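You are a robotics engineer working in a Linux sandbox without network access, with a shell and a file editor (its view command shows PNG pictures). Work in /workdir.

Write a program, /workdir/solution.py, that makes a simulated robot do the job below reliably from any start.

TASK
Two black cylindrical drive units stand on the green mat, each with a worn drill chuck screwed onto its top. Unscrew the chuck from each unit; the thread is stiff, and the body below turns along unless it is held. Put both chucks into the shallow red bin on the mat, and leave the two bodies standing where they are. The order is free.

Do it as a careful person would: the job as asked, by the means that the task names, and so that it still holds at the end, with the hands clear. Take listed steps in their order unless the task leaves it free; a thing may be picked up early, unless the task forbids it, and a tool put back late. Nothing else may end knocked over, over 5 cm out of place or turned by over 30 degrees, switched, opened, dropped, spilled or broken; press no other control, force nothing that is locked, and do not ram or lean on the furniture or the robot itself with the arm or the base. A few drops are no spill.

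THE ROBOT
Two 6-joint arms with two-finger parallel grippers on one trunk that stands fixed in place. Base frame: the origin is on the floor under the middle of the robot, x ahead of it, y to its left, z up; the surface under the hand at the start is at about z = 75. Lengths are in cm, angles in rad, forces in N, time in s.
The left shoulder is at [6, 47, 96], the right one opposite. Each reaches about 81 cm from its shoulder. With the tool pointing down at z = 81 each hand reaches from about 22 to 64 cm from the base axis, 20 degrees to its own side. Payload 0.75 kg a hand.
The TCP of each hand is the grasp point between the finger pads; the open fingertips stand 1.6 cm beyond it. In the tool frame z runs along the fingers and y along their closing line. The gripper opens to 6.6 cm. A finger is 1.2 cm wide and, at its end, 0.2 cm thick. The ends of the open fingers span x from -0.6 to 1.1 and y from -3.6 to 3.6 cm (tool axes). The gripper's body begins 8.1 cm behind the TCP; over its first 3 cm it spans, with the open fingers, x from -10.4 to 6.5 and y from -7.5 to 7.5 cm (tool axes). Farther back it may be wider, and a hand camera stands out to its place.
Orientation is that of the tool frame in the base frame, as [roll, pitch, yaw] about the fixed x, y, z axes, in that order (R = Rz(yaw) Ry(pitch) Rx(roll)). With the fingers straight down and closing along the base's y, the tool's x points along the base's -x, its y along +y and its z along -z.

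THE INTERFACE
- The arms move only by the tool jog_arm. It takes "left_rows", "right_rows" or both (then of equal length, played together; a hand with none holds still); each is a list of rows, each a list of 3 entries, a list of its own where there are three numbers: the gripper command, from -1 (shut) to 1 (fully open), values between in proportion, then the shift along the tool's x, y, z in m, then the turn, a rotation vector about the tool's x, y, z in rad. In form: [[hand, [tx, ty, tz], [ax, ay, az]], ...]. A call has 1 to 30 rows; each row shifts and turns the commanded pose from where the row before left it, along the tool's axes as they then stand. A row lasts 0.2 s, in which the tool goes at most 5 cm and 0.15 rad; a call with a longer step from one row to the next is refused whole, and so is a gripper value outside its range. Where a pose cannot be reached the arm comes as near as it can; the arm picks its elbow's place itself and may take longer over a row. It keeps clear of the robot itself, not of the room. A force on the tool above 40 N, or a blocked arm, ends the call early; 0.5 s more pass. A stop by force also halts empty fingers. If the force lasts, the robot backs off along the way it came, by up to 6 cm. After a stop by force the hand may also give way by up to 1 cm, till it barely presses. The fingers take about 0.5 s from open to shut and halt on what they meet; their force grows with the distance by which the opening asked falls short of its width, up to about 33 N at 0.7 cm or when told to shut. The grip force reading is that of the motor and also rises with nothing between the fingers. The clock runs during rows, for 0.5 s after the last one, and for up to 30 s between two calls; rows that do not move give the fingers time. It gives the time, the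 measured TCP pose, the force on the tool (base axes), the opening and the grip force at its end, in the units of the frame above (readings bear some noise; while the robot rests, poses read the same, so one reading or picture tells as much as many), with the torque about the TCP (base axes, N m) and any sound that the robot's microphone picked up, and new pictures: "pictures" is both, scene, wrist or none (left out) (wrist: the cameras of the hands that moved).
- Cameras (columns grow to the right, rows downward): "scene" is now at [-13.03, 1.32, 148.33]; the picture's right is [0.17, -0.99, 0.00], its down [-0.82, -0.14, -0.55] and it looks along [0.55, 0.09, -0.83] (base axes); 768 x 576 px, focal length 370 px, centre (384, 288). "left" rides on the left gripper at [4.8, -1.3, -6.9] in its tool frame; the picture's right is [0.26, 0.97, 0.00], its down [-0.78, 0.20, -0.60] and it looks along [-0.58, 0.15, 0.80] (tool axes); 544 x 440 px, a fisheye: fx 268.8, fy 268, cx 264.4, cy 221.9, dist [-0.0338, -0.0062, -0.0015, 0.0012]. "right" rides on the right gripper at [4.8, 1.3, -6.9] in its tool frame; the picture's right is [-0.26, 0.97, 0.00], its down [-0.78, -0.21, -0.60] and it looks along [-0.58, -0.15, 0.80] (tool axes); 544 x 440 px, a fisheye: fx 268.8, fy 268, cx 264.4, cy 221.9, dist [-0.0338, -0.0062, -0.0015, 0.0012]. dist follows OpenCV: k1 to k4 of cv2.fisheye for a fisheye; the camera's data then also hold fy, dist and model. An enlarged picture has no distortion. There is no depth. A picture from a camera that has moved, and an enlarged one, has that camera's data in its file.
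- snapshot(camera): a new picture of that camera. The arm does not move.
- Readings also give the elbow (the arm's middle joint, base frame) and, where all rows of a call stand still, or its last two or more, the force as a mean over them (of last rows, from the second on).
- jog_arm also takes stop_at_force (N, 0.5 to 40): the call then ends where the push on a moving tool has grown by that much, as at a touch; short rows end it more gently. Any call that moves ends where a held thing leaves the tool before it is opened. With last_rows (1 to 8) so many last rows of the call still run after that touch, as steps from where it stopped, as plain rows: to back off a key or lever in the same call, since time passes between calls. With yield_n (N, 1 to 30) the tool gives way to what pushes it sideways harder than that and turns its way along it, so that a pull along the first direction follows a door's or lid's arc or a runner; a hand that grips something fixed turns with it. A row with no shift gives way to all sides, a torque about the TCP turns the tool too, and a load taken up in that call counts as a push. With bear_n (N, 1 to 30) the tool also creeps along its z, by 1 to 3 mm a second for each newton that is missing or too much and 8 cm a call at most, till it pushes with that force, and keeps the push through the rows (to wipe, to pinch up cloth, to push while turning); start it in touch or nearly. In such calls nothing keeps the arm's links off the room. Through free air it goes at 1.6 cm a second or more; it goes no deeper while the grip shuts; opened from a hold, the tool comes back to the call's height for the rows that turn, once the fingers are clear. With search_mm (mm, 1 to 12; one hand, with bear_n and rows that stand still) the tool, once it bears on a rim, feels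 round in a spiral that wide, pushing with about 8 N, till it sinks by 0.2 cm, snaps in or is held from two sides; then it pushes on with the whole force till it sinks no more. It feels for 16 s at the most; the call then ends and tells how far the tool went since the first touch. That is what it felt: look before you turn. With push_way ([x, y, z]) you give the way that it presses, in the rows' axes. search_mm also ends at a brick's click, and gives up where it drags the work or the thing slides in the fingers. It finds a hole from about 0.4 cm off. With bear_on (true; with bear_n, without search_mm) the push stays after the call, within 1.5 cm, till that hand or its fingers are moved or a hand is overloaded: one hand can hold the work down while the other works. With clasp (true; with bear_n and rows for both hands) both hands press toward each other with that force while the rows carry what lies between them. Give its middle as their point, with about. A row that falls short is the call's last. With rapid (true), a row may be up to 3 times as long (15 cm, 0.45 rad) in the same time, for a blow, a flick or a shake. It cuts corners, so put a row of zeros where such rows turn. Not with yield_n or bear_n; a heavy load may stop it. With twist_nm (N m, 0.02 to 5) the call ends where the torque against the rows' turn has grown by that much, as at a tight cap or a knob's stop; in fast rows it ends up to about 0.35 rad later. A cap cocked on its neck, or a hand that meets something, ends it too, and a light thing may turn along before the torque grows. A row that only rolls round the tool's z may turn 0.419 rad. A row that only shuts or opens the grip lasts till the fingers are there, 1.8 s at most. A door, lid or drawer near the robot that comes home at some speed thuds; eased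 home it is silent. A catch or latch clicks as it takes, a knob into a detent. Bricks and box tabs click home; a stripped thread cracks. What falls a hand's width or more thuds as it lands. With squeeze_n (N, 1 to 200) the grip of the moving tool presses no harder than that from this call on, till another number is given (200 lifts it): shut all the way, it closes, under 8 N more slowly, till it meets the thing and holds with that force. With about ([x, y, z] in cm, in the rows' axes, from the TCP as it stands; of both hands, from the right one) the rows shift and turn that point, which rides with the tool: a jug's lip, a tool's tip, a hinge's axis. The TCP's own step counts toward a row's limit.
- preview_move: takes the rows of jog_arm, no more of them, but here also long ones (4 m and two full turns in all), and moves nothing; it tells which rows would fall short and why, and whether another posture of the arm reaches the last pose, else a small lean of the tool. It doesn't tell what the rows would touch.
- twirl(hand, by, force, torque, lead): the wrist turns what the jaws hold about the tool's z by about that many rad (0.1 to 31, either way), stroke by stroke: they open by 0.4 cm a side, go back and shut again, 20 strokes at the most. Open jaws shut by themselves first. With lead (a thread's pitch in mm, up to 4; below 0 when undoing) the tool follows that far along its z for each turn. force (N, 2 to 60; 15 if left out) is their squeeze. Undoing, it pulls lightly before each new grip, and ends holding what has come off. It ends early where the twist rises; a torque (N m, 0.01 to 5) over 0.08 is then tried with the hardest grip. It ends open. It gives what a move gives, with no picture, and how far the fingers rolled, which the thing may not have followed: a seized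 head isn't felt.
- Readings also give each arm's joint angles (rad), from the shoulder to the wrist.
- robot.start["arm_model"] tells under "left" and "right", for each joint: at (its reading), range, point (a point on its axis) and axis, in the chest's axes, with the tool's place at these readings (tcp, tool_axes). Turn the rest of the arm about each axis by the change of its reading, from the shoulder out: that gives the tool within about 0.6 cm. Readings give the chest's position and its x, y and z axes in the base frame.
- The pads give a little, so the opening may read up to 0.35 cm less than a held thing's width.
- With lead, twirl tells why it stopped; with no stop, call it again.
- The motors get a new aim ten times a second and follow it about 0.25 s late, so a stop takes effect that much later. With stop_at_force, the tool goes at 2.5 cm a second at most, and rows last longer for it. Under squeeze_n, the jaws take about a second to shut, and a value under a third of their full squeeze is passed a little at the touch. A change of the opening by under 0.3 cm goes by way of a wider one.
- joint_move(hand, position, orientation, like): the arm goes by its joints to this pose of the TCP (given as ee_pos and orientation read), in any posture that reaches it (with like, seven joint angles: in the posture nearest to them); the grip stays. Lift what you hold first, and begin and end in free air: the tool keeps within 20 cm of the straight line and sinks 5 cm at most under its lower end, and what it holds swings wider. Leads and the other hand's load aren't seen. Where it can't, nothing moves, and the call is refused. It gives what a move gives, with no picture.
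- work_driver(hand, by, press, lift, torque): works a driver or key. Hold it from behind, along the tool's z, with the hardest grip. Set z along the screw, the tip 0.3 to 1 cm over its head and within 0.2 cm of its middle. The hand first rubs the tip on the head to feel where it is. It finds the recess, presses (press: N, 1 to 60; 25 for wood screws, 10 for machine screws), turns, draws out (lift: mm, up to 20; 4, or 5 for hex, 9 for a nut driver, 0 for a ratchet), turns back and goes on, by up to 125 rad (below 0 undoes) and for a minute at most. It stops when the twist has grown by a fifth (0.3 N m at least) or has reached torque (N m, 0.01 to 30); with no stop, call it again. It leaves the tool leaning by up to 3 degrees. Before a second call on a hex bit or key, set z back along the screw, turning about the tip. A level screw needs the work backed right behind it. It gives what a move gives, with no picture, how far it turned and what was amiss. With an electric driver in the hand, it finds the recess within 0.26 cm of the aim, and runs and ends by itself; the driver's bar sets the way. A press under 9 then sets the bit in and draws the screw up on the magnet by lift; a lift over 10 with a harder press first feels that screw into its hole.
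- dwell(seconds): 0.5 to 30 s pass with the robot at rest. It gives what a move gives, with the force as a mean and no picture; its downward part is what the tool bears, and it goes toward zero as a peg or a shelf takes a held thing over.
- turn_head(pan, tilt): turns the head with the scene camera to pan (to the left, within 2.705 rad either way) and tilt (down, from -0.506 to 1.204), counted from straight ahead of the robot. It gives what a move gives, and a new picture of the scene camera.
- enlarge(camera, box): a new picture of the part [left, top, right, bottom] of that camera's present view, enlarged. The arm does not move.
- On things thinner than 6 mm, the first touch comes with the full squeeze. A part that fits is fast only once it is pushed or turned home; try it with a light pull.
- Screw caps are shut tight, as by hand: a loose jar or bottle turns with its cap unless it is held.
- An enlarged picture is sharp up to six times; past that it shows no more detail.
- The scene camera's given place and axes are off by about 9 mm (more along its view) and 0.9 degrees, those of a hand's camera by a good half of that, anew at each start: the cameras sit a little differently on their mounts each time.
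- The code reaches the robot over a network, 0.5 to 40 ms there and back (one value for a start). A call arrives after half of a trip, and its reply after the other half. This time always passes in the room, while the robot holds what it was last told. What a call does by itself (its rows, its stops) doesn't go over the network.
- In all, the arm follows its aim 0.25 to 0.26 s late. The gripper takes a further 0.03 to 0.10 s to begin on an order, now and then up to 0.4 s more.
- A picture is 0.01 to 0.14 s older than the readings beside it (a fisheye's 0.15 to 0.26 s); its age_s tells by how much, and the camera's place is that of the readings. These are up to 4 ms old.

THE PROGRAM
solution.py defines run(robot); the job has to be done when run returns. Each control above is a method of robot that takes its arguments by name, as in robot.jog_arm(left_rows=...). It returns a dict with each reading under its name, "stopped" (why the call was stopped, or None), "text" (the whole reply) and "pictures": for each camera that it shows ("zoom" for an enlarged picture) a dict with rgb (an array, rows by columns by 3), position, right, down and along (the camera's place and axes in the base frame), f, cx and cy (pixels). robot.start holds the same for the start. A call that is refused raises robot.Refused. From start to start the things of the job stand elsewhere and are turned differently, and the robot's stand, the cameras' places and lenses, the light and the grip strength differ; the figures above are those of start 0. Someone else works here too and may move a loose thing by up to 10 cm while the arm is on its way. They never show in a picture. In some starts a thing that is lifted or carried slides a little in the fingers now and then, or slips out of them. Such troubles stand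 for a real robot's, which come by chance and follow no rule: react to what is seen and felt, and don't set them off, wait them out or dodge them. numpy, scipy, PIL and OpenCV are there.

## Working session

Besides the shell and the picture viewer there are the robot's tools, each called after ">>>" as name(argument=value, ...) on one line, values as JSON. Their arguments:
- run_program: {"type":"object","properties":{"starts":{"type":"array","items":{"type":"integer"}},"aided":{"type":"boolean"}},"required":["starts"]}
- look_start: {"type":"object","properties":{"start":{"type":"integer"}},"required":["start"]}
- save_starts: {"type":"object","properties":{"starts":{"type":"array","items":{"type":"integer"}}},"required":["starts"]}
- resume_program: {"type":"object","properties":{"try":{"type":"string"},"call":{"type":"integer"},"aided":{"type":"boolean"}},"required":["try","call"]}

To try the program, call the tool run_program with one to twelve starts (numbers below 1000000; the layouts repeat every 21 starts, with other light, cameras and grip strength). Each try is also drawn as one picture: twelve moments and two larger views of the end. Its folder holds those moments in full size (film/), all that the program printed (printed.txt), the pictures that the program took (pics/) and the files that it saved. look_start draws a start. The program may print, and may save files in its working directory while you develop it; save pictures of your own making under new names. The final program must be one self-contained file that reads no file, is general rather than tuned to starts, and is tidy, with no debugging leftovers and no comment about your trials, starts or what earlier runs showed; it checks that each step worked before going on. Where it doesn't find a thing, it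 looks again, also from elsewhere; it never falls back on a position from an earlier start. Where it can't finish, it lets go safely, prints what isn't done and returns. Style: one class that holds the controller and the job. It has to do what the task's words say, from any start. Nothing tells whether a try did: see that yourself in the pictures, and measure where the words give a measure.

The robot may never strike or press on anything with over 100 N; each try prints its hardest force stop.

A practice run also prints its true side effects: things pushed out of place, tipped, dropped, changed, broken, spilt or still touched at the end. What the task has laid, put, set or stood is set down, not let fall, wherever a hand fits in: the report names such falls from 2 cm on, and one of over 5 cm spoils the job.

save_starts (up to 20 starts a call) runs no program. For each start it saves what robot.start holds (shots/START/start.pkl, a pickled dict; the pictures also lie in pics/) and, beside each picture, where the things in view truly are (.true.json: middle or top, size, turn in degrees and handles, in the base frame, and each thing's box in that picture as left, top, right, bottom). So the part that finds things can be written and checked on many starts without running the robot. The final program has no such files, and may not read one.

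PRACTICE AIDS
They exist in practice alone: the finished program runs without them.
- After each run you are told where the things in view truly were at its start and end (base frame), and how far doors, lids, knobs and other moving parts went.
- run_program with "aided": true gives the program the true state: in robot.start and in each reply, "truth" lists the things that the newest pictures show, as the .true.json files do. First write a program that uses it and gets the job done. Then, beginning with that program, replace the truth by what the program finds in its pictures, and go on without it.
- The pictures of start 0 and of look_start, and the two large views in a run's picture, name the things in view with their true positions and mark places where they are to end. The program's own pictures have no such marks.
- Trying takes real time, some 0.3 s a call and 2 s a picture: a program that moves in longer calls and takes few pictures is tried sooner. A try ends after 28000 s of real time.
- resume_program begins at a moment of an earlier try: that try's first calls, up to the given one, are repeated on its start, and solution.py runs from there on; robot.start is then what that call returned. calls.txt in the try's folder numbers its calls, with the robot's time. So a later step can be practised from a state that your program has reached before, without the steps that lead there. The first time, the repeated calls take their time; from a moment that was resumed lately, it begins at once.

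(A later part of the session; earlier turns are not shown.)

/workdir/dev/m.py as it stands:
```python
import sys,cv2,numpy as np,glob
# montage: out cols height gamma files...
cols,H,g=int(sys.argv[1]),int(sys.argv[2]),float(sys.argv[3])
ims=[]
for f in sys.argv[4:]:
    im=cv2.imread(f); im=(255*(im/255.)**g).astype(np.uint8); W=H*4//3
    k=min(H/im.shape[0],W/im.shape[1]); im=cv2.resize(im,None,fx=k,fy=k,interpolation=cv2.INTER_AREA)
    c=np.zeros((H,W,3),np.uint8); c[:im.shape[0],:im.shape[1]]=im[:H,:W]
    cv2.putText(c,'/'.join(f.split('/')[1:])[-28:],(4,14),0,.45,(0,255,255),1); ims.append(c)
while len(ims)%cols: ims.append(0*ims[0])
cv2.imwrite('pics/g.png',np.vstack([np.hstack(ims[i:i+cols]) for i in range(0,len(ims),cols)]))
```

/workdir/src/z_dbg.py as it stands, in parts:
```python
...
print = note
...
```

```bash
cd /workdir; r=runs/025_start31; grep -n -E "SURVEY|SLIDE|UNSCREW|DELIVER|FETCH|TROUBLE|DROPPED" $r/log.txt | sed "s/array//g" | cut -c1-170 | head -9; awk '/^SLIDE/{k++} k>=1{print}' $r/log.txt | sed -n '1,125p' | cut -c1-185 | grep -v "fit.* 0\.0[0-9]$"
```

```text
4:SURVEY 6 bin [39.62 -0.92] 48 contents 0 0 ('U', ([ 48.07, -18.22]), ([ 48.07, -18.22])) ('U', ([61.48,  6.96]), ([61.48,  6.96]))
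5:SLIDE 6 [ 48.07 -18.22] [52. -6.]
30:SURVEY 31 bin [43.32 -1.02] 137 contents 353 0 ('U', ([51.98, -5.79]), ([ 48.07, -18.22])) ('U', ([61.48,  6.96]), ([61.48,  6.96]))
31:SLIDE 31 [61.48  6.96] [47.5 12. ]
59:SURVEY 62 bin [40.03 -0.25] 49 contents 0 0 ('U', ([52.43, -5.18]), ([ 48.07, -18.22])) ('U', ([ 77.06, -37.35]), ([61.48,  6.96]))
60:UNSCREW 62
86:TROUBLE 83 the left hand has lost sight of its part
97:SURVEY 98 bin [40.09 -1.57] 49 contents 0 0 ('U', ([52.39, -6.47]), ([ 48.07, -18.22])) ('U', ([ 76.71, -38.41]), ([61.48,  6.96]))
98:UNSCREW 98
SLIDE 6 [ 48.07 -18.22] [52. -6.]
REACH 6 right heading 90 pitch 43
  glide 8 r t31 p [ 48.5 -32.3  95.4] miss [ 0.41 -0.05 -0.57] qmiss [ -4  16  -3   9 -14 -13] tau [ 0.5 -1.3  0.4] q [ 0.3   1.65  0.66  1.22 -1.74] w 6.61
   fit 9 U foot [ 50.54 -18.52  74.83] moved [ 2.63 -0.32 -0.17] tilt [ 1.2 -0.1] score 0.49
  glide 10 r t36 p [ 50.6 -24.8  86.3] miss [-0.16  0.08 -0.39] qmiss [ 2  7  1  0  0 -2] tau [-0.2  0.   1.4] q [ 0.58  1.62  0.98  1.06 -1.96] w 6.61
   fit 11 U foot [ 50.13 -18.48  74.87] moved [-0.37  0.13  0.04] tilt [1.5 0.5] score 0.46
  glide 12 r t38 p [ 50.6 -21.3  82.7] miss [0.29 0.2  0.23] qmiss [  2   0 -10   2   0   5] tau [-1.1 -0.2  0.4] q [ 0.67  1.6   1.04  0.97 -1.98] w 6.61
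   fit 13 U foot [ 50.   -18.37  74.9 ] moved [-0.11 -0.01  0.03] tilt [ 1.6 -0.4] score 0.41
  glide 14 r t42 p [ 49.8 -17.9  78.8] miss [-0.31  0.33 -0.18] qmiss [  7   2   5   7  -4 -14] tau [-0.8 -0.1  0.5] q [ 0.77  1.58  1.13  0.9  -2.05] w 6.61
  glide 15 r t43 p [ 49.9 -18.   79. ] miss [-0.22  0.15 -0.04] qmiss [ 4  2 -4 -9  7 12] tau [ 0.2 -0.4  1.8] q [ 0.77  1.57  1.11  0.91 -2.02] w 6.61
  offset [ 1.93 -0.15 -0.09] [ 1.93 -0.15 -0.09]
  closed right 4.32
  glide 17 r t47 p [ 50.  -12.6  79. ] miss [0.05 0.14 0.14] qmiss [ 2  0 -6 -2  2 11] tau [ 0.1 -1.9 -1. ] q [ 0.82  1.46  1.11  0.87 -1.91] w 4.26
  glide 18 r t49 p [52.7 -8.9 79. ] miss [-0.24  0.1   0.15] qmiss [ 0 -3  4  5  7 -8] tau [0.3 0.3 0.3] q [ 0.94  1.21  1.03  0.91 -1.75] w 4.27
  glide 19 r t51 p [54.1 -6.  79.2] miss [ 0.25 -0.2   0.21] qmiss [ -2  -4   1 -13  -3  12] tau [ 0.  -0.7 -2.1] q [ 1.02  1.04  0.96  0.92 -1.61] w 4.27
  glide 20 r t53 p [53.7 -5.6 79.3] miss [-0.16  0.19  0.26] qmiss [ 2 -2 -2  7  8 -1] tau [-0.1 -0.4 -3.3] q [ 1.02  1.03  0.98  0.93 -1.62] w 4.27
  glide 21 r t54 p [54.  -5.4 79. ] miss [0.35 0.23 0.83] qmiss [ -2 -13   7  26 -11  -4] tau [0.3 0.1 3.2] q [ 1.03  1.04  1.02  0.91 -1.64] w 4.25
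   truth 22 d [63.4, 6.4, 78.6] -146/0 k [63.4, 6.4, 85.5] -146/0 p [41.6, -1.4, 77.2] 49/0 d [53.9, -6.2, 78.6] 81/0 k [53.9, -6.2, 85.5] 81/0
  glide 23 r t56 p [54.  -5.4 79. ] miss [-0.05  0.04  0.01] qmiss [  2  -2   0 -10   0   5] tau [-1.2 -0.2  0.3] q [ 1.03  1.04  1.01  0.91 -1.64] w 4.25
  glide 25 r t60 p [ 51.8 -19.8  95.6] miss [-0.48  0.06 -0.19] qmiss [  6 -11  22  -4  -7  -3] tau [-0.7 -0.3 -2. ] q [ 0.49  1.34  0.63  1.17 -1.45] w 6.6
  glide 26 r t66 p [ 29.6 -33.6 117.3] miss [-0.61  0.07  0.71] qmiss [  3 -23  -4   2   7   3] tau [-0.4  1.   0.7] q [-0.72  2.05  0.63  1.18 -1.45] w 6.6
   fit 30 U foot [51.98 -5.79 75.  ] moved [ 0.15  0.01 -0.  ] tilt [ 0. -0.] score 0.44
   fit 31 U foot [61.48  6.96 75.  ] moved [-0. -0. -0.] tilt [-0. -0.] score 0.44
   truth 31 d [63.4, 6.4, 78.6] -146/0 k [63.4, 6.4, 85.5] -146/0 p [41.6, -1.4, 77.2] 49/0 d [53.9, -6.3, 78.6] 81/0 k [53.9, -6.3, 85.5] 81/0
SURVEY 31 bin [43.32 -1.02] 137 contents 353 0 ('U', array([51.98, -5.79]), array([ 48.07, -18.22])) ('U', array([61.48,  6.96]), array([61.48,  6.96]))
SLIDE 31 [61.48  6.96] [47.5 12. ]
REACH 31 left heading -60 pitch 25
  glide 33 l t85 p [49.3 18.9 95.7] miss [ 0.19 -0.19 -0.27] qmiss [ -3   8   1  -8 -16  -3] tau [ 0.2 -0.4 -0.1] q [ 0.27  1.68 -0.51  0.72  0.89] w 6.59
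   fit 34 U foot [63.59  6.34 74.82] moved [ 1.66 -0.96 -0.2 ] tilt [-3.4 -2.6] score 0.52
   fit 34 U foot [72.76 17.08 73.75] moved [-0.31 -1.93 -1.07] tilt [-3.3 -2. ] score -0.25
  glide 35 l t90 p [58.6 12.5 88.7] miss [-0.15 -0.17 -0.44] qmiss [-3  8 -3  1  3  8] tau [-0.1 -0.4 -0.2] q [ 0.68  1.55 -1.78  0.55  2.19] w 6.59
   fit 36 U foot [63.03  6.41 74.07] moved [-0.41 -0.09 -0.76] tilt [-2.3 -3.9] score 0.60
  glide 37 l t92 p [60.5  9.3 85. ] miss [-0.07  0.19 -0.37] qmiss [  0   0   7   5 -11  -7] tau [ 0.9  0.2 -0.8] q [ 0.83  1.36 -1.71  0.48  2.08] w 6.59
   fit 38 U foot [63.05  6.1  74.33] moved [-0.04 -0.24  0.27] tilt [-2.7 -3.4] score 0.50
  glide 39 l t96 p [62.3  4.9 83.3] miss [-0.41 -0.56  0.09] qmiss [ -9  -2   2 -10   1   8] tau [0.1 0.9 0.9] q [ 0.99  1.12 -1.62  0.45  1.95] w 6.59
  glide 40 l t97 p [62.8  5.6 83.4] miss [0.15 0.13 0.2 ] qmiss [  3  -2  -5  13  -1 -11] tau [-0.4  1.1 -0.5] q [ 0.99  1.12 -1.6   0.45  1.93] w 6.59
  offset [ 1.56 -0.86 -0.66] [ 1.56 -0.86 -0.66]
  closed left 3.86
  glide 42 l t101 p [57.4  5.1 83.5] miss [-0.18 -0.4   0.13] qmiss [-5  3 -4 -5  8 -9] tau [ 0.5 -4.  -1.9] q [ 0.86  1.4  -1.99  0.45  2.31] w 3.86
  glide 43 l t103 p [53.6  7.6 83.8] miss [0.3  0.1  0.46] qmiss [ 5 -4 -2 -6  4 -2] tau [-1.1 -1.   0.1] q [ 0.73  1.66 -2.23  0.51  2.58] w 3.85
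  glide 44 l t106 p [49.6 10.6 83.8] miss [0.15 0.26 0.  ] qmiss [ 3 -2  2 -2 -6  2] tau [ 0.3 -2.4 -1.5] q [ 0.63  1.88 -2.36  0.58  2.75] w 3.84
  glide 45 l t107 p [48.7 10.6 83.7] miss [-0.09  0.05  0.06] qmiss [ 2 -5  1 14 -5 -6] tau [ 0.6 -0.5 -1.1] q [ 0.61  1.91 -2.37  0.59  2.77] w 3.84
  glide 46 l t108 p [48.8 10.2 83.8] miss [-0.07 -0.26  0.17] qmiss [ -5   0  -2 -12  -1   7] tau [ 0.1 -1.2 -0.5] q [ 0.62  1.91 -2.4   0.6   2.78] w 3.83
  glide 47 l t110 p [49.  10.  83.8] miss [ 0.22 -0.26  1.14] qmiss [ -2 -17  -2  -4   5  -9] tau [-0.8  0.5  0.1] q [ 0.63  1.9  -2.42  0.62  2.8 ] w 3.82
   truth 48 d [51.2, 9.4, 79.3] -146/29 k [49.3, 12.1, 85.3] -146/29 p [41.6, -1.4, 77.2] 49/0 d [53.9, -6.3, 78.6] 81/0 k [53.9, -6.3, 85.5] 81/0
  glide 49 l t112 p [49.  10.  83.8] miss [0.03 0.04 0.03] qmiss [ 0 -4  0  3 -9  2] tau [-0.3  1.4  0.9] q [ 0.63  1.9  -2.42  0.61  2.8 ] w 3.82
  glide 51 l t116 p [35.  23.9 96. ] miss [-0.24  0.24 -0.09] qmiss [ 6 -6  8  0  9  5] tau [ 0.  -0.  -1.3] q [-0.18  2.25 -0.54  0.6   0.9 ] w 6.62
  glide 52 l t121 p [ 37.5  37.9 123.6] miss [-0.4  -0.05  0.09] qmiss [ -8 -14   6  18  -2 -14] tau [-0.3  1.  -1.1] q [-0.71  2.06 -0.52  0.6   0.89] w 6.62
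   fit 60 U foot [46.19 11.9  75.  ] moved [-1.24  0.16 -0.  ] tilt [0. 0.] score -0.14
   fit 60 B foot [46.36 11.94 75.  ] moved [-1.08  0.2  -0.  ] tilt [-0.  0.] score -0.01
   fit 61 U foot [52.43 -5.18 75.  ] moved [ 0.44  0.61 -0.  ] tilt [ 0. -0.] score 0.44
   fit 62 U foot [ 77.06 -37.35  75.  ] moved [-0.92  0.34  0.  ] tilt [-0. -0.] score 0.20
   truth 62 d [48.9, 12.7, 77.4] -147/92 k [45.2, 18.4, 77.1] -147/92 p [41.6, -1.4, 77.2] 49/0 d [53.9, -6.3, 78.6] 81/0 k [53.9, -6.3, 85.5] 81/0
SURVEY 62 bin [40.03 -0.25] 49 contents 0 0 ('U', array([52.43, -5.18]), array([ 48.07, -18.22])) ('U', array([ 77.06, -37.35]), array([61.48,  6.96]))
UNSCREW 62
REACH 62 right heading 95 pitch 24
  glide 64 r t150 p [ 51.3 -19.1  95.4] miss [ 0.23  0.19 -0.56] qmiss [ -1  14  -1  11 -12 -13] tau [-0.6 -1.3  1.4] q [ 0.52  1.31  0.64  1.22 -1.52] w 6.6
   fit 65 U foot [54.52 -5.99 74.83] moved [ 0.3  -0.65 -0.08] tilt [1.1 0.1] score 0.50
  glide 66 r t154 p [ 55.1 -13.8  84.2] miss [-0.33  0.26 -0.24] qmiss [ 6  6 -6 -7  7  7] tau [ 0.1  0.3 -0.8] q [ 0.96  1.18  1.29  1.21 -2.01] w 6.6
   fit 67 U foot [53.97 -5.56 74.95] moved [-0.37  0.2   0.11] tilt [ 2.5 -1.7] score 0.30
  glide 68 r t156 p [54.8 -9.8 81.2] miss [ 0.15 -0.1  -0.16] qmiss [ -2   2   6   9  -9 -11] tau [-0.1 -0.   0.5] q [ 1.06  1.11  1.38  1.15 -2.04] w 6.6
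   fit 69 U foot [53.89 -5.6  75.08] moved [-0.03  0.01  0.13] tilt [ 2.9 -1.3] score 0.32
  glide 70 r t159 p [54.1 -5.6 79.4] miss [ 0.   -0.06  0.04] qmiss [-1 -3  4 -3 -1  2] tau [-0.6  0.1  0.6] q [ 1.14  0.99  1.38  1.1  -1.97] w 6.6
  offset [ 1.47 -0.42  0.08] [ 1.47 -0.42  0.08]
  closed right 4.17
REACH 71 left heading -75 pitch 18
  glide 73 l t170 p [50.4  7.6 94.2] miss [-0.02  0.15 -1.17] qmiss [  3  24  -8  -2 -14   6] tau [-0.2  1.   0.4] q [ 0.58  1.23  2.65 -0.94 -2.22] w 6.62
   fit 74 U foot [53.28 -5.52 73.51] moved [-1.14  0.06 -0.85] tilt [-3.4 -3.6] score 0.39
  glide 75 l t174 p [50.4  2.  89.5] miss [0.2  0.28 0.47] qmiss [  2 -16  10  -2  13   1] tau [-0.4  0.5  0. ] q [ 0.7   1.54  1.26 -0.64 -0.84] w 6.62
  glide 76 l t175 p [50.3  1.8 89. ] miss [ 0.09  0.09 -0.07] qmiss [ 2  0 -1  5  4 -7] tau [-0.  -0.3  0.7] q [ 0.71  1.53  1.27 -0.65 -0.85] w 6.62
   fit 77 U foot [53.25 -6.94 74.51] moved [-0.31 -1.42  0.98] tilt [-5.6 -3.6] score 0.26
  glide 78 l t177 p [51.  -3.7 87.1] miss [ 0.03 -0.   -0.02] qmiss [ 0  1 -2  3 -2 -7] tau [ 0.5  0.7 -0.5] q [ 0.86  1.32  1.25 -0.57 -0.87] w 6.62
   fit 79 U foot [53.3  -7.23 74.55] moved [ 0.13 -0.16  0.05] tilt [-5.  -2.5] score 0.34
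  glide 80 l t180 p [52.2 -8.  85.4] miss [-0.16 -0.17  0.08] qmiss [-4 -1 -2 13  4 -6] tau [ 0.3 -0.   0.2] q [ 1.03  1.05  1.37 -0.52 -1.03] w 6.62
  offset [ 0.88 -2.06 -0.45] [ 0.88 -2.06 -0.45]
   fit 81 U foot [53.5  -7.11 74.72] moved [0.25 0.3  0.19] tilt [-4.5 -1.2] score 0.43
  glide 82 l t184 p [52.6 -7.3 85.3] miss [-0.17  0.08 -0.18] qmiss [ -6  -1   0 -38  -7  21] tau [-0.3 -0.  -0.4] q [ 1.02  1.12 -1.1  -0.54  0.95] w 6.62
   fit 83 U foot [54.72 -6.71 75.5 ] moved [0.91 0.09 0.74] tilt [-6.9 -3.5] score 0.14
TROUBLE 83 the left hand has lost sight of its part
   truth 84 d [48.9, 12.7, 77.4] -147/92 p [41.6, -1.4, 77.2] 49/0 d [54.1, -6.3, 78.6] 81/0 k [54.1, -6.3, 85.5] 81/0
A step failed: the left hand has lost sight of its part
  glide 85 l t190 p [50.4  8.3 94. ] miss [ 0.08  0.63 -0.2 ] qmiss [ 5 -4  6 25 -9 -8] tau [ 0.1  0.9 -1.8] q [ 0.58  1.23  2.68 -0.94 -2.22] w 6.62
  glide 86 l t196 p [ 33.7  36.9 118.2] miss [-0.49  0.06  0.41] qmiss [ -1 -28  13   1  12  -2] tau [-0.1  0.8 -2.3] q [-0.73  2.06  2.68 -0.93 -2.22] w 6.62
  glide 88 r t201 p [54.1 -5.6 79.4] miss [-0.02  0.03  0.02] qmiss [0 0 0 0 0 0] tau [-1.1  0.6 -0.2] q [ 1.14  0.99  1.37  1.1  -1.96] w 4.17
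  glide 90 r t205 p [ 51.1 -19.2  95.4] miss [-0.13 -0.1   0.07] qmiss [ 0 -6  4 -4 -1  5] tau [0.1 0.4 1.1] q [ 0.51  1.31  0.64  1.22 -1.51] w 6.58
  glide 91 r t211 p [ 28.8 -33.5 117.2] miss [-0.53 -0.09  1.01] qmiss [ -7 -30  -4   7   0  -7] tau [0.3 1.  1.6] q [-0.73  2.05  0.65  1.22 -1.52] w 6.58
   fit 97 U foot [52.39 -6.47 74.99] moved [-0.04 -1.29 -0.  ] tilt [ 0. -0.] score 0.42
   fit 98 U foot [ 76.71 -38.41  75.  ] moved [-0.35 -1.07 -0.  ] tilt [-0. -0.] score 0.20
   truth 98 d [48.9, 12.7, 77.4] -147/92 k [45.2, 18.4, 77.1] -147/92 p [41.6, -1.4, 77.2] 49/0 d [54.1, -6.3, 78.6] 81/0 k [54.1, -6.3, 85.5] 81/0
SURVEY 98 bin [40.09 -1.57] 49 contents 0 0 ('U', array([52.39, -6.47]), array([ 48.07, -18.22])) ('U', array([ 76.71, -38.41]), array([61.48,  6.96]))
UNSCREW 98
REACH 98 right heading 85 pitch 24
  glide 100 r t229 p [ 50.6 -20.6  95.6] miss [ 0.07  0.26 -0.5 ] qmiss [  5   8   6   8 -18 -11] tau [-0.8 -0.1 -0.3] q [ 0.41  1.47  0.64  1.08 -1.42] w 6.58
   fit 101 U foot [54.78 -6.   74.89] moved [ 1.08  0.89 -0.18] tilt [1.1 0. ] score 0.52
  glide 102 r t234 p [ 53.9 -13.6  84.2] miss [-0.33  0.42 -0.31] qmiss [ 6  8 -6 -2  8  2] tau [-0.  -0.6  0.8] q [ 0.84  1.44  1.46  1.03 -2.13] w 6.58
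  glide 103 r t235 p [ 54.4 -14.3  84.1] miss [ 0.16 -0.25 -0.34] qmiss [-6  5  1 -2 -4 -2] tau [ 0.1 -0.6 -0.1] q [ 0.83  1.44  1.46  1.01 -2.13] w 6.58
   fit 104 U foot [54.08 -5.6  75.02] moved [-0.55  0.14  0.11] tilt [ 2.3 -2. ] score 0.30
  glide 105 r t238 p [53.9 -9.4 81.5] miss [-0.13  0.4   0.08] qmiss [ 7 -1 -4 -1 -4  7] tau [-0.7 -0.  -0.7] q [ 0.94  1.34  1.55  0.98 -2.14] w 6.58
   fit 106 U foot [54.05 -5.93 74.94] moved [ 0.01 -0.18 -0.08] tilt [ 2.7 -0.8] score 0.28
  glide 107 r t241 p [53.6 -5.7 78.7] miss [-0.66  0.17 -0.48] qmiss [  5   1   7 -13   6   5] tau [-0.2 -0.2 -0.7] q [ 1.04  1.21  1.53  0.93 -2.07] w 6.58
  glide 108 r t242 p [54.4 -6.  79.1] miss [ 0.11 -0.13 -0.11] qmiss [-3  1  4 10  0 -7] tau [-0.2  0.1  0. ] q [ 1.04  1.21  1.55  0.92 -2.08] w 6.58
  offset [ 1.66  0.54 -0.06] [ 1.66  0.54 -0.06]
  closed right 4.22
REACH 109 left heading -65 pitch 18
  glide 111 l t253 p [47.3  4.3 94.4] miss [-0.09  0.16 -1.1 ] qmiss [  3  13  13 -10   6   7] tau [ 0.2  0.4 -1.9] q [ 0.52  1.33  2.8  -0.77 -2.56] w 6.62
   fit 112 U foot [53.53 -5.82 73.79] moved [ 0.12  2.11 -0.78] tilt [-1.1 -4.6] score 0.42
  glide 113 l t257 p [49.5  0.4 89.4] miss [-0.14 -0.25 -0.03] qmiss [-5  3 -3 -3 -2  5] tau [-0.   0.2 -0.9] q [ 0.67  1.6   0.97 -0.48 -0.7 ] w 6.62
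   fit 114 U foot [53.29 -7.37 74.45] moved [-0.42 -1.56  0.65] tilt [-2.5 -4.7] score 0.38
  glide 115 l t260 p [51.  -4.5 87. ] miss [-0.01  0.16 -0.26] qmiss [  3   1   2  22  -2 -24] tau [0.4 0.8 0.2] q [ 0.83  1.36  1.   -0.39 -0.76] w 6.62
   fit 116 U foot [53.45 -7.29 74.95] moved [0.09 0.48 0.52] tilt [-3.1 -1.5] score 0.37
  glide 117 l t262 p [52.7 -7.8 86.1] miss [-0.2  -0.12  0.37] qmiss [ -5  -9   6 -10   4  15] tau [-0.   1.   0.2] q [ 0.98  1.14  0.99 -0.38 -0.78] w 6.62
  glide 118 l t264 p [53.1 -7.5 86.1] miss [0.16 0.15 0.37] qmiss [  5  -5   3   4 -10  -6] tau [-0.6  0.5 -1.9] q [ 0.98  1.14  1.   -0.4  -0.8 ] w 6.62
  glide 119 l t265 p [53.1 -7.5 85.8] miss [0.22 0.18 0.09] qmiss [ 2 -3  1  3  8 -1] tau [-0.1  0.9  0.2] q [ 0.98  1.14  1.   -0.38 -0.79] w 6.62
  offset [ 1.06 -0.83 -0.05] [ 1.06 -0.83 -0.05]
   fit 120 U foot [53.64 -7.22 74.87] moved [ 0.07  0.11 -0.08] tilt [-4.  -1.3] score 0.39
  glide 121 l t269 p [53.  -7.5 86. ] miss [0.08 0.02 0.4 ] qmiss [ -2  -7  -1 -25  -1  19] tau [0.4 0.8 0.3] q [ 0.97  1.18 -0.7  -0.39  0.65] w 6.62
   fit 122 U foot [54.38 -6.95 75.39] moved [0.6  0.18 0.51] tilt [-5.  -2.1] score 0.38
  glide 123 l t272 p [52.9 -7.6 86. ] miss [ 0.   -0.    0.42] qmiss [  2  -7  -1  41  -1 -34] tau [-0.7  1.2 -0.5] q [ 0.98  1.15  0.98 -0.39 -0.74] w 6.62
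   fit 124 U foot [53.69 -7.23 74.9 ] moved [-0.04 -0.05  0.02] tilt [-4.3 -1.3] score 0.42
  glide 125 l t275 p [53.3 -7.4 86.5] miss [0.4  0.13 0.83] qmiss [  7  -9   0 -14  -6  15] tau [0.5 0.2 1. ] q [ 0.98  1.15  0.93 -0.41 -0.7 ] w 6.62
```

```bash
cd /workdir; r=runs/025_start34; grep -n -E "SURVEY|SLIDE|UNSCREW|DELIVER|FETCH|TROUBLE|DROPPED" $r/log.txt | sed "s/array//g" | cut -c1-170 | head -12; awk '/^SLIDE/{k++} k>=1{print}' $r/log.txt | sed -n '1,34p' | cut -c1-185
```

```text
4:SURVEY 6 bin [ 36.78 -15.61] 115 contents 0 0 ('U', ([55.2 , -6.29]), ([55.2 , -6.29])) ('U', ([ 57.08, -28.44]), ([ 57.08, -28.44]))
5:UNSCREW 6
264:DELIVER 243
267:DROPPED 248 [50.84 -3.95 88.99] d[57.0, -5.4, 78.6] -113/0 k[54.9, -11.2, 77.0] 3/90 p[37.9, -15.0, 77.3] -64/0 d[58.7, -27.7, 78.6] 80/0 k[58.7, -27.7, 85.5] 80/0
269:TROUBLE 249 the chuck has slipped out of the hand
292:SURVEY 267 bin [ 36.71 -15.53] 115 contents 0 0 ('B', ([55.53, -6.24]), ([55.2 , -6.29])) ('U', ([ 57.08, -28.44]), ([ 57.08, -28.44]))
293:FETCH 267 [ 53.13 -11.85  75.  ] [ 0.38 -0.92  0.  ]
308:DELIVER 279
325:SURVEY 298 bin [ 36.78 -15.52] 115 contents 107 1 ('B', ([55.54, -6.25]), ([55.2 , -6.29])) ('U', ([ 57.09, -28.44]), ([ 57.08, -28.44]))
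326:SLIDE 298 [ 57.09 -28.44] [46.   4.5]
392:TROUBLE 351 the bin and the two units are not all to be seen
431:TROUBLE 376 the bin and the two units are not all to be seen
SLIDE 298 [ 57.09 -28.44] [46.   4.5]
REACH 298 right heading 90 pitch 25
  glide 300 r t551 p [ 55.8 -41.4  94.2] miss [ 0.2  -0.15 -0.85] qmiss [-5 17  1  4 -8 -9] tau [-0.2 -0.7 -0.1] q [ 0.57  1.25  0.62  1.44 -1.81] w 6.59
   fit 301 U foot [ 58.45 -28.19  73.49] moved [-0.28 -0.56 -0.6 ] tilt [0.8 3. ] score 0.53
   fit 301 U foot [ 60.   -50.38  73.49] moved [-0. -0.  0.] tilt [0.8 3. ] score 0.00
  glide 302 r t555 p [ 58.4 -34.9  88. ] miss [-0.2   0.57 -0.14] qmiss [10  3 -1  0  4  2] tau [-0.1  1.1 -0.2] q [ 0.85  1.2   1.08  1.45 -2.03] w 6.59
  glide 303 r t556 p [ 58.7 -35.8  88. ] miss [ 0.08 -0.32 -0.2 ] qmiss [-5  2 -1 -3 -3 -5] tau [-0.2 -1.4  0.8] q [ 0.85  1.2   1.08  1.45 -2.04] w 6.59
   fit 304 U foot [ 57.82 -27.48  73.69] moved [-0.58  0.7   0.2 ] tilt [1.2 2.9] score 0.56
  glide 305 r t559 p [ 58.  -30.5  84.9] miss [-0.01  0.32 -0.14] qmiss [ 6  4  0  4 -3  1] tau [-0.7 -0.4 -0.4] q [ 0.88  1.25  1.14  1.34 -2.07] w 6.59
   fit 306 U foot [ 57.82 -27.35  73.94] moved [-0.    0.04  0.25] tilt [1.2 2.3] score 0.49
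  glide 307 r t562 p [ 57.8 -26.4  82.7] miss [-0.22  0.42 -0.06] qmiss [ 8  0  2  0  0 -3] tau [ 0.6 -0.4  1.8] q [ 0.93  1.25  1.19  1.28 -2.09] w 6.59
  glide 308 r t564 p [ 58.4 -27.4  83. ] miss [ 0.45 -0.53  0.2 ] qmiss [-11   0  -9  -2  -1  10] tau [0.1 0.4 0.3] q [ 0.93  1.24  1.18  1.28 -2.08] w 6.59
  glide 309 r t565 p [ 57.8 -26.5  82.9] miss [-0.25  0.36  0.08] qmiss [ 6  0  2  3  7 -8] tau [-0.1 -0.4  0. ] q [ 0.93  1.25  1.19  1.29 -2.1 ] w 6.59
  glide 310 r t566 p [ 58.3 -27.2  82.8] miss [ 0.31 -0.31  0.01] qmiss [-4  0 -7 -7 -7  8] tau [-0.6  0.2  0.1] q [ 0.93  1.24  1.18  1.27 -2.08] w 6.59
  offset [ 0.73  1.08 -1.05] [ 0.73  1.08 -1.05]
  closed right 3.97
  glide 312 r t570 p [ 55.8 -23.3  83.1] miss [0.5  0.09 0.3 ] qmiss [ -2   5 -11  24   2  -4] tau [-0.5 -4.1  0.5] q [ 0.86  1.4   1.28  1.19 -2.15] w 3.94
  glide 313 r t573 p [ 55.2 -18.   83. ] miss [-0.13  0.11  0.01] qmiss [ 2 -1  0 -4  2  4] tau [-0.5 -1.6 -1.6] q [ 0.88  1.35  1.29  1.12 -2.09] w 3.95
  glide 314 r t575 p [ 52.8 -14.   83. ] miss [-0.01  0.1   0.16] qmiss [  1  -2   3   9   0 -11] tau [-0.4 -1.2 -2.2] q [ 0.84  1.44  1.37  1.04 -2.13] w 3.94
  glide 315 r t578 p [ 50.1 -10.   83. ] miss [-0.22  0.13  0.11] qmiss [ 4 -7  8  0 -3 -2] tau [ 0.1 -1.6 -1.2] q [ 0.81  1.49  1.44  0.96 -2.14] w 3.93
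  glide 316 r t580 p [47.8 -6.1 83. ] miss [ 0.06 -0.01  0.06] qmiss [-2  1  0 -1  3 -1] tau [-0.1 -1.1 -1.7] q [ 0.8   1.51  1.5   0.9  -2.14] w 3.91
  glide 317 r t583 p [46.  -1.6 83. ] miss [-0.3   0.02  0.07] qmiss [  3  -6   4 -14   2  12] tau [-0.  -0.5 -1.1] q [ 0.83  1.45  1.52  0.82 -2.09] w 3.89
  glide 318 r t585 p [46.1  3.7 82.9] miss [-0.18  0.07  0.05] qmiss [ 1 -2  3  5  2 -3] tau [ 0.9 -1.2  0.2] q [ 0.92  1.26  1.49  0.76 -1.96] w 3.89
  glide 319 r t587 p [47.4  5.6 83. ] miss [ 0.24 -0.24  0.14] qmiss [-5 -4  4 -3  2 -1] tau [-0.4 -0.8 -1.8] q [ 0.99  1.12  1.41  0.76 -1.84] w 3.89
  glide 320 r t588 p [47.   6.  82.8] miss [-0.16  0.23 -0.02] qmiss [ 5  1 -3  3 -2 15] tau [-0.1 -1.6 -1.6] q [ 0.99  1.11  1.42  0.75 -1.82] w 3.89
  glide 321 r t590 p [47.2  6.3 82.8] miss [0.22 0.27 1.05] qmiss [  0 -12  -4  12   1   4] tau [-0.9 -0.   0.7] q [ 1.    1.1   1.45  0.75 -1.85] w 3.88
   truth 322 d [57.0, -5.4, 78.6] -113/0 k [36.2, -11.1, 77.5] 8/90 p [38.0, -15.0, 77.3] -64/0 d [47.9, 3.8, 79.3] 77/27 k [48.3, 6.9, 85.5] 77/27
  glide 323 r t591 p [47.1  6.4 82.8] miss [-0.12  0.11 -0.01] qmiss [  2   0  -5 -17   0   2] tau [0.7 1.2 0.7] q [ 1.    1.1   1.44  0.75 -1.84] w 3.88
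  glide 325 r t596 p [44.4 -7.9 94.4] miss [-0.19  0.33  0.21] qmiss [  5  -2  -3   6   1 -13] tau [ 0.  -0.6  1.9] q [ 0.47  1.42  0.62  0.96 -1.25] w 6.57
  glide 326 r t601 p [ 33.1 -34.9 119.6] miss [-0.43 -0.18  0.74] qmiss [ -6 -23  -1   3  -2   2] tau [ 0.2  1.2 -0.3] q [-0.72  2.05  0.62  0.96 -1.25] w 6.57
   fit 330 U foot [43.57  4.95 74.99] moved [-2.26  0.21 -0.  ] tilt [-0. -0.] score -0.02
   fit 330 B foot [44.26  6.61 74.99] moved [-1.58  1.88 -0.  ] tilt [-0.  0.] score 0.04
   fit 331 U foot [51.69 -5.85 74.99] moved [-3.86  0.39 -0.  ] tilt [-0. -0.] score 0.05
   fit 331 B foot [55.54 -6.25 74.99] moved [ 0.  0. -0.] tilt [0. 0.] score 0.44
```

```bash
cd /workdir; python3 - <<'E'
import glob,re,collections
R=collections.defaultdict(list)
for run in sorted(glob.glob('runs/02[1-5]_start*')):
    L=open(run+'/log.txt').read().split('\n'); cur=None
    for l in L:
        if l.startswith('SURVEY'): shapes=re.findall(r"\('(.)', array\(\[\s*(\S+)\s*,\s*(\S+)\s*\]\)",l); cur=None
        if l.startswith('SLIDE'):
            v=[float(x) for x in re.findall(r'-?\d+\.?\d*',l)]; sh=min(shapes,key=lambda s:abs(float(s[1])-v[1])+abs(float(s[2])-v[2]))[0]; cur=[sh,None,v]
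        elif cur and l.startswith('REACH'): cur[1]=l.split()[-1]
        elif cur and l.startswith('TROUBLE'): cur=None
        elif cur and l.startswith('   truth'):
            d=[(abs(float(m[0])-cur[2][3])+abs(float(m[1])-cur[2][4]),int(m[2])) for m in re.findall(r'd \[(\S+), (\S+), \S+\] \S+?/(\d+)',l)]
            if d: R[cur[0],cur[1]].append((min(d)[1],run[5:].replace('_start','/')))
            cur=None
for k,v in R.items(): print(k,len(v),[t if t<3 else (t,r) for t,r in sorted(v)])
E
r=runs/025_start22;  grep -v glide $r/log.txt | sed "s/array//g" | cut -c1-175 | sed -n '1,50p'
```

```text
('U', '24') 20 [0, 0, 0, 0, 0, 0, 0, 0, 0, 0, 0, 0, 0, 0, 0, 0, 0, 0, 0, 0]
('B', '24') 39 [0, 0, 0, 0, 0, 0, 0, 0, 0, 0, 0, 0, 0, 0, 0, 0, 0, 0, 0, 0, 0, 0, 0, 0, 0, 0, 0, 0, 0, 0, 0, 0, 0, 0, 1, 1, 1, 1, 1]
('U', '25') 27 [0, 0, 0, 0, 0, 0, 0, 0, 0, 1, 1, 1, 1, 1, 2, 2, 2, 2, 2, (3, '021/10'), (4, '022/3'), (5, '021/4'), (15, '024/26'), (15, '024/34'), (16, '021/10'), (27, '025/34'), (29, '025/31')]
('B', '43') 24 [0, 0, 0, 0, 0, 0, 0, 0, 0, 0, 0, 0, 0, 0, 0, 0, 0, 0, 0, 0, 0, 1, 1, 2]
('U', '43') 22 [0, 0, 0, 0, 0, 0, 0, 0, 0, 0, 0, 0, 0, 0, 0, 0, 0, 0, 0, 1, 1, 1]
('B', '58') 13 [0, 0, 0, 0, 0, 0, 0, 0, 1, 2, 2, 2, 2]
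   fit 5 U foot [58.64 -6.09 75.  ] moved [ 0.05 -0.02 -0.  ] tilt [-0. -0.] score 0.22
   fit 6 U foot [ 49.79 -17.19  75.  ] moved [ 0.06 -0.08 -0.  ] tilt [-0.  0.] score 0.26
   truth 6 d [52.1, -17.0, 78.6] -87/0 k [52.1, -17.0, 85.5] -87/0 p [34.1, 3.5, 77.2] 86/0 d [61.3, -5.5, 78.6] 35/0 k [61.3, -5.5, 85.5] 35/0
SURVEY 6 bin [32.5   3.08] 84 contents 0 0 ('U', ([58.64, -6.09]), ([58.64, -6.09])) ('U', ([ 49.79, -17.19]), ([ 49.79, -17.19]))
SLIDE 6 [ 49.79 -17.19] [ 44.5 -10.5]
REACH 6 right heading 90 pitch 24
   fit 9 U foot [ 51.04 -16.16  75.22] moved [1.76 0.67 0.2 ] tilt [ 3.9 -2.7] score 0.52
   fit 9 U foot [ 40.75 -27.06  75.64] moved [-1.47  0.2   0.42] tilt [ 3.8 -2.7] score -0.04
   fit 12 U foot [ 52.15 -15.7   76.36] moved [1.   0.31 1.14] tilt [ 3.  -3.9] score 0.42
   fit 14 U foot [ 52.4  -16.34  76.06] moved [ 0.29 -0.42 -0.29] tilt [ 3.4 -2.3] score 0.38
  offset [2.62 0.85 1.06] [2.62 0.85 1.06]
  closed right 4.26
   truth 21 d [46.7, -10.2, 78.6] -85/0 k [46.7, -10.2, 85.5] -85/0 p [34.1, 3.5, 77.2] 86/0 d [61.3, -5.5, 78.6] 35/0 k [61.3, -5.5, 85.5] 35/0
   fit 29 U foot [ 44.68 -10.49  75.  ] moved [ 0.16 -0.08 -0.  ] tilt [-0. -0.] score 0.20
   fit 29 B foot [ 44.8  -10.46  75.  ] moved [ 0.28 -0.04 -0.  ] tilt [0. 0.] score 0.21
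   fit 30 U foot [58.65 -6.09 75.  ] moved [ 0.01 -0.   -0.  ] tilt [-0. -0.] score 0.23
   fit 33 C foot [ 52.05 -10.89  67.85] moved [-2.28  0.37 -0.  ] tilt [-4.2 -4.2] score 0.32
   fit 33 C foot [ 42.04 -11.09  78.27] moved [-1.55  0.19  0.  ] tilt [56.8 -4.1] score 0.19
   fit 33 C foot [47.56 -2.89 79.43] moved [-1.24  0.53  0.  ] tilt [ 27.2 -48.6] score 0.23
   fit 33 C foot [59.15 -6.24 76.88] moved [-1.99 -0.98 -0.  ] tilt [-42.7 -38.2] score 0.15
   fit 33 C foot [ 44.07 -17.88  79.16] moved [-1.4  -0.25  0.  ] tilt [46.1 31.9] score 0.18
   fit 33 C foot [ 43.49 -17.14  78.7 ] moved [-1.4  -0.29  0.  ] tilt [49.4 27.5] score 0.19
   truth 33 d [46.7, -10.2, 78.6] -85/0 k [46.7, -10.2, 85.5] -85/0 p [34.1, 3.5, 77.2] 86/0 d [61.3, -5.5, 78.6] 35/0 k [61.3, -5.5, 85.5] 35/0
SURVEY 33 bin [32.44  3.03] 85 contents 0 0 ('U', ([58.65, -6.09]), ([58.64, -6.09])) ('B', ([ 44.8 , -10.46]), ([ 49.79, -17.19]))
FETCH 33 [ 51.32 -11.63  75.  ] [0. 0. 1.]
REACH 33 right heading 100 pitch 40
   fit 36 C foot [58.67 -7.66 69.01] moved [5.35 3.25 0.13] tilt [3.5 0.8] score 0.28
   fit 36 C foot [ 51.75 -13.15  69.01] moved [ 0.45 -0.59 -0.01] tilt [ 3.7 -2.8] score 0.00
TROUBLE 36 the part is out of the right hand's reach
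   truth 37 d [46.7, -10.2, 78.6] -85/0 k [46.7, -10.2, 85.5] -85/0 p [34.1, 3.5, 77.2] 86/0 d [61.3, -5.5, 78.6] 35/0 k [61.3, -5.5, 85.5] 35/0
A step failed: the part is out of the right hand's reach
   fit 42 U foot [ 44.71 -10.48  75.  ] moved [-0.09 -0.03 -0.  ] tilt [-0.  0.] score 0.23
   fit 43 U foot [58.65 -6.09 74.99] moved [ 0. -0. -0.] tilt [-0. -0.] score 0.23
   truth 43 d [46.7, -10.2, 78.6] -85/0 k [46.7, -10.2, 85.5] -85/0 p [34.1, 3.5, 77.2] 86/0 d [61.3, -5.5, 78.6] 35/0 k [61.3, -5.5, 85.5] 35/0
SURVEY 43 bin [32.43  3.05] 84 contents 0 0 ('U', ([58.65, -6.09]), ([58.64, -6.09])) ('U', ([ 44.71, -10.48]), ([ 49.79, -17.19]))
UNSCREW 43
REACH 43 right heading 95 pitch 24
   fit 46 U foot [ 45.2  -10.38  75.31] moved [-6.95 -3.89 -0.9 ] tilt [4.1 0.9] score 0.46
   fit 46 U foot [ 31.47 -14.49  75.18] moved [ 0.18  0.24 -0.13] tilt [4.  0.6] score 0.08
TROUBLE 46 the right hand does not find its part
   truth 47 d [46.7, -10.2, 78.6] -85/0 k [46.7, -10.2, 85.5] -85/0 p [34.1, 3.5, 77.2] 86/0 d [61.3, -5.5, 78.6] 35/0 k [61.3, -5.5, 85.5] 35/0
A step failed: the right hand does not find its part
   fit 52 U foot [ 44.69 -10.46  74.99] moved [-0.03  0.02 -0.  ] tilt [-0.  0.] score 0.22
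   fit 53 U foot [58.64 -6.09 74.99] moved [-0.01  0.   -0.  ] tilt [-0. -0.] score 0.22
   truth 53 d [46.7, -10.2, 78.6] -85/0 k [46.7, -10.2, 85.5] -85/0 p [34.1, 3.5, 77.2] 86/0 d [61.3, -5.5, 78.6] 35/0 k [61.3, -5.5, 85.5] 35/0
SURVEY 53 bin [32.48  3.03] 85 contents 0 0 ('U', ([58.64, -6.09]), ([58.64, -6.09])) ('U', ([ 44.69, -10.46]), ([ 49.79, -17.19]))
UNSCREW 53
REACH 53 right heading 85 pitch 24
   fit 56 U foot [60.19 -4.81 74.13] moved [ 8.02  1.33 -2.07] tilt [ 3.7 -1.7] score 0.46
   fit 56 U foot [45.26 -9.88 75.28] moved [-0.9  -0.51  1.14] tilt [ 4.3 -0.3] score 0.48
```

```bash
cd /workdir; r=runs/025_start22; q=runs/025_start31; python3 dev/m.py 4 300 .8 $r/fit005U.jpg $r/fit006U.jpg $r/fit029U.jpg $r/p028_zoom.png $q/p029_zoom.png $q/fit062U.jpg $q/p062_zoom.png $q/p004_zoom.png;  grep -v glide $r/log.txt | sed "s/array//g" | cut -c1-175 | grep -E "SURVEY|SLIDE|UNSCREW|DELIVER|FETCH|TROUBLE|DROPPED|REACH|offset|>>" | sed -n '20,75p' | cut -c1-140
```

```text
TROUBLE 66 the right hand does not find its part
SURVEY 73 bin [32.43  3.01] 85 contents 0 0 ('U', ([58.65, -6.09]), ([58.64, -6.09])) ('U', ([ 44.69, -10.46]), ([ 49.79, -17.19]))
UNSCREW 73
REACH 73 right heading 65 pitch 24
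TROUBLE 76 the right hand does not find its part
SURVEY 83 bin [32.43  3.06] 84 contents 0 0 ('U', ([58.66, -6.09]), ([58.64, -6.09])) ('U', ([ 44.69, -10.47]), ([ 49.79, -17.19]))
UNSCREW 83
REACH 83 right heading 55 pitch 24
  offset [18.39  6.84  1.42] [18.39  6.84  1.42]
REACH 96 left heading -95 pitch 18
  offset [ 1.23  0.1  -0.2 ] [ 1.23  0.1  -0.2 ]
   >> 111 jog_arm stopped in row 11 (left hand): the force on the tool passed its limit at 40 N (the readings are from after the stop) (hand
TROUBLE 199 the left hand has no hold
TROUBLE 202 a pose is out of reach
SURVEY 224 bin [32.31  2.88] 85 contents 0 0 ('U', ([59.44, -7.95]), ([59.44, -7.95])) ('U', ([ 39.25, -14.77]), ([ 49.79, -17.19]))
UNSCREW 224
REACH 224 right heading 105 pitch 24
TROUBLE 224 the part is out of the right hand's reach
SURVEY 229 bin [32.52  3.03] 85 contents 0 0 ('U', ([59.56, -7.84]), ([59.44, -7.95])) ('U', ([ 39.35, -14.56]), ([ 49.79, -17.19]))
UNSCREW 229
REACH 229 right heading 95 pitch 24
   >> 231 jog_arm stopped in row 20 (right hand): the force on the tool passed its limit at 40 N (the readings are from after the stop); the
   >> 232 jog_arm stopped in row 4 (right hand): the force on the tool passed its limit at 40 N (the readings are from after the stop); the 
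   >> 233 jog_arm stopped in row 3 (right hand): the force on the tool passed its limit at 40 N (the readings are from after the stop); the 
SURVEY 246 bin [32.5   3.08] 85 contents 0 0 ('U', ([59.65, -7.85]), ([59.44, -7.95])) ('B', ([ 74.88, -42.86]), ([ 49.79, -17.19]))
FETCH 246 [ 44.82 -16.    75.  ] [0. 0. 1.]
REACH 246 right heading 0 pitch 55
TROUBLE 246 the part is out of the right hand's reach
SURVEY 260 bin [32.28  2.86] 85 contents 0 0 ('U', ([59.48, -7.96]), ([59.44, -7.95])) ('U', ([ 39.26, -14.77]), ([ 49.79, -17.19]))
UNSCREW 260
REACH 260 right heading 85 pitch 24
TROUBLE 268 a pose is out of reach
SURVEY 282 bin [32.51  3.06] 85 contents 0 0 ('B', ([59.36, -7.84]), ([59.44, -7.95])) ('U', ([ 39.28, -14.53]), ([ 49.79, -17.19]))
UNSCREW 282
REACH 282 right heading 75 pitch 24
   >> 284 jog_arm stopped in row 21 (right hand): the force on the tool passed its limit at 51 N (the readings are from after the stop); the
   >> 285 jog_arm stopped in row 7 (right hand): the force on the tool passed its limit at 40 N (the readings are from after the stop); the 
   >> 286 jog_arm stopped in row 14 (right hand): the force on the tool passed its limit at 40 N (the readings are from after the stop); the
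SURVEY 292 bin [32.48  3.05] 85 contents 0 0 ('U', ([59.44, -7.82]), ([59.44, -7.95])) ('U', ([ 39.27, -14.53]), ([ 49.79, -17.19]))
UNSCREW 292
REACH 292 right heading 65 pitch 24
  offset [23.45  8.18  0.74] [23.45  8.18  0.74]
REACH 302 left heading -95 pitch 18
  offset [ 1.01 -0.14 -0.14] [ 1.01 -0.14 -0.14]
   >> 431 jog_arm stopped in row 6 (left hand): the force on the tool passed its limit at 40 N (the readings are from after the stop); the c
   >> 441 jog_arm stopped in row 6 (left hand): the force on the tool passed its limit at 40 N (the readings are from after the stop); the c
DELIVER 454
DELIVER 459
TROUBLE 459 there is no way into the bin
DROPPED 465 [ 42.32 -17.65  89.83] d[41.1, -17.5, 78.6] -155/0 k[43.4, -11.1, 77.1] -19/90 p[34.1, 3.5, 77.2] 86/0 d[62.1, -7.1, 78.6] 33/0 
SURVEY 475 bin [32.47  3.05] 85 contents 0 0 ('U', ([59.34, -7.67]), ([59.44, -7.95])) ('B', ([ 74.59, -42.71]), ([ 49.79, -17.19]))
DELIVER 475
TROUBLE 475 there is no way into the bin
SURVEY 489 bin [32.52  3.09] 85 contents 0 0 ('U', ([59.34, -7.68]), ([59.44, -7.95])) ('B', ([ 74.51, -42.67]), ([ 49.79, -17.19]))
TROUBLE 489 there is no room to work
SURVEY 500 bin [32.49  3.03] 85 contents 0 0 ('U', ([59.39, -7.68]), ([59.44, -7.95])) ('B', ([ 74.62, -42.72]), ([ 49.79, -17.19]))
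```

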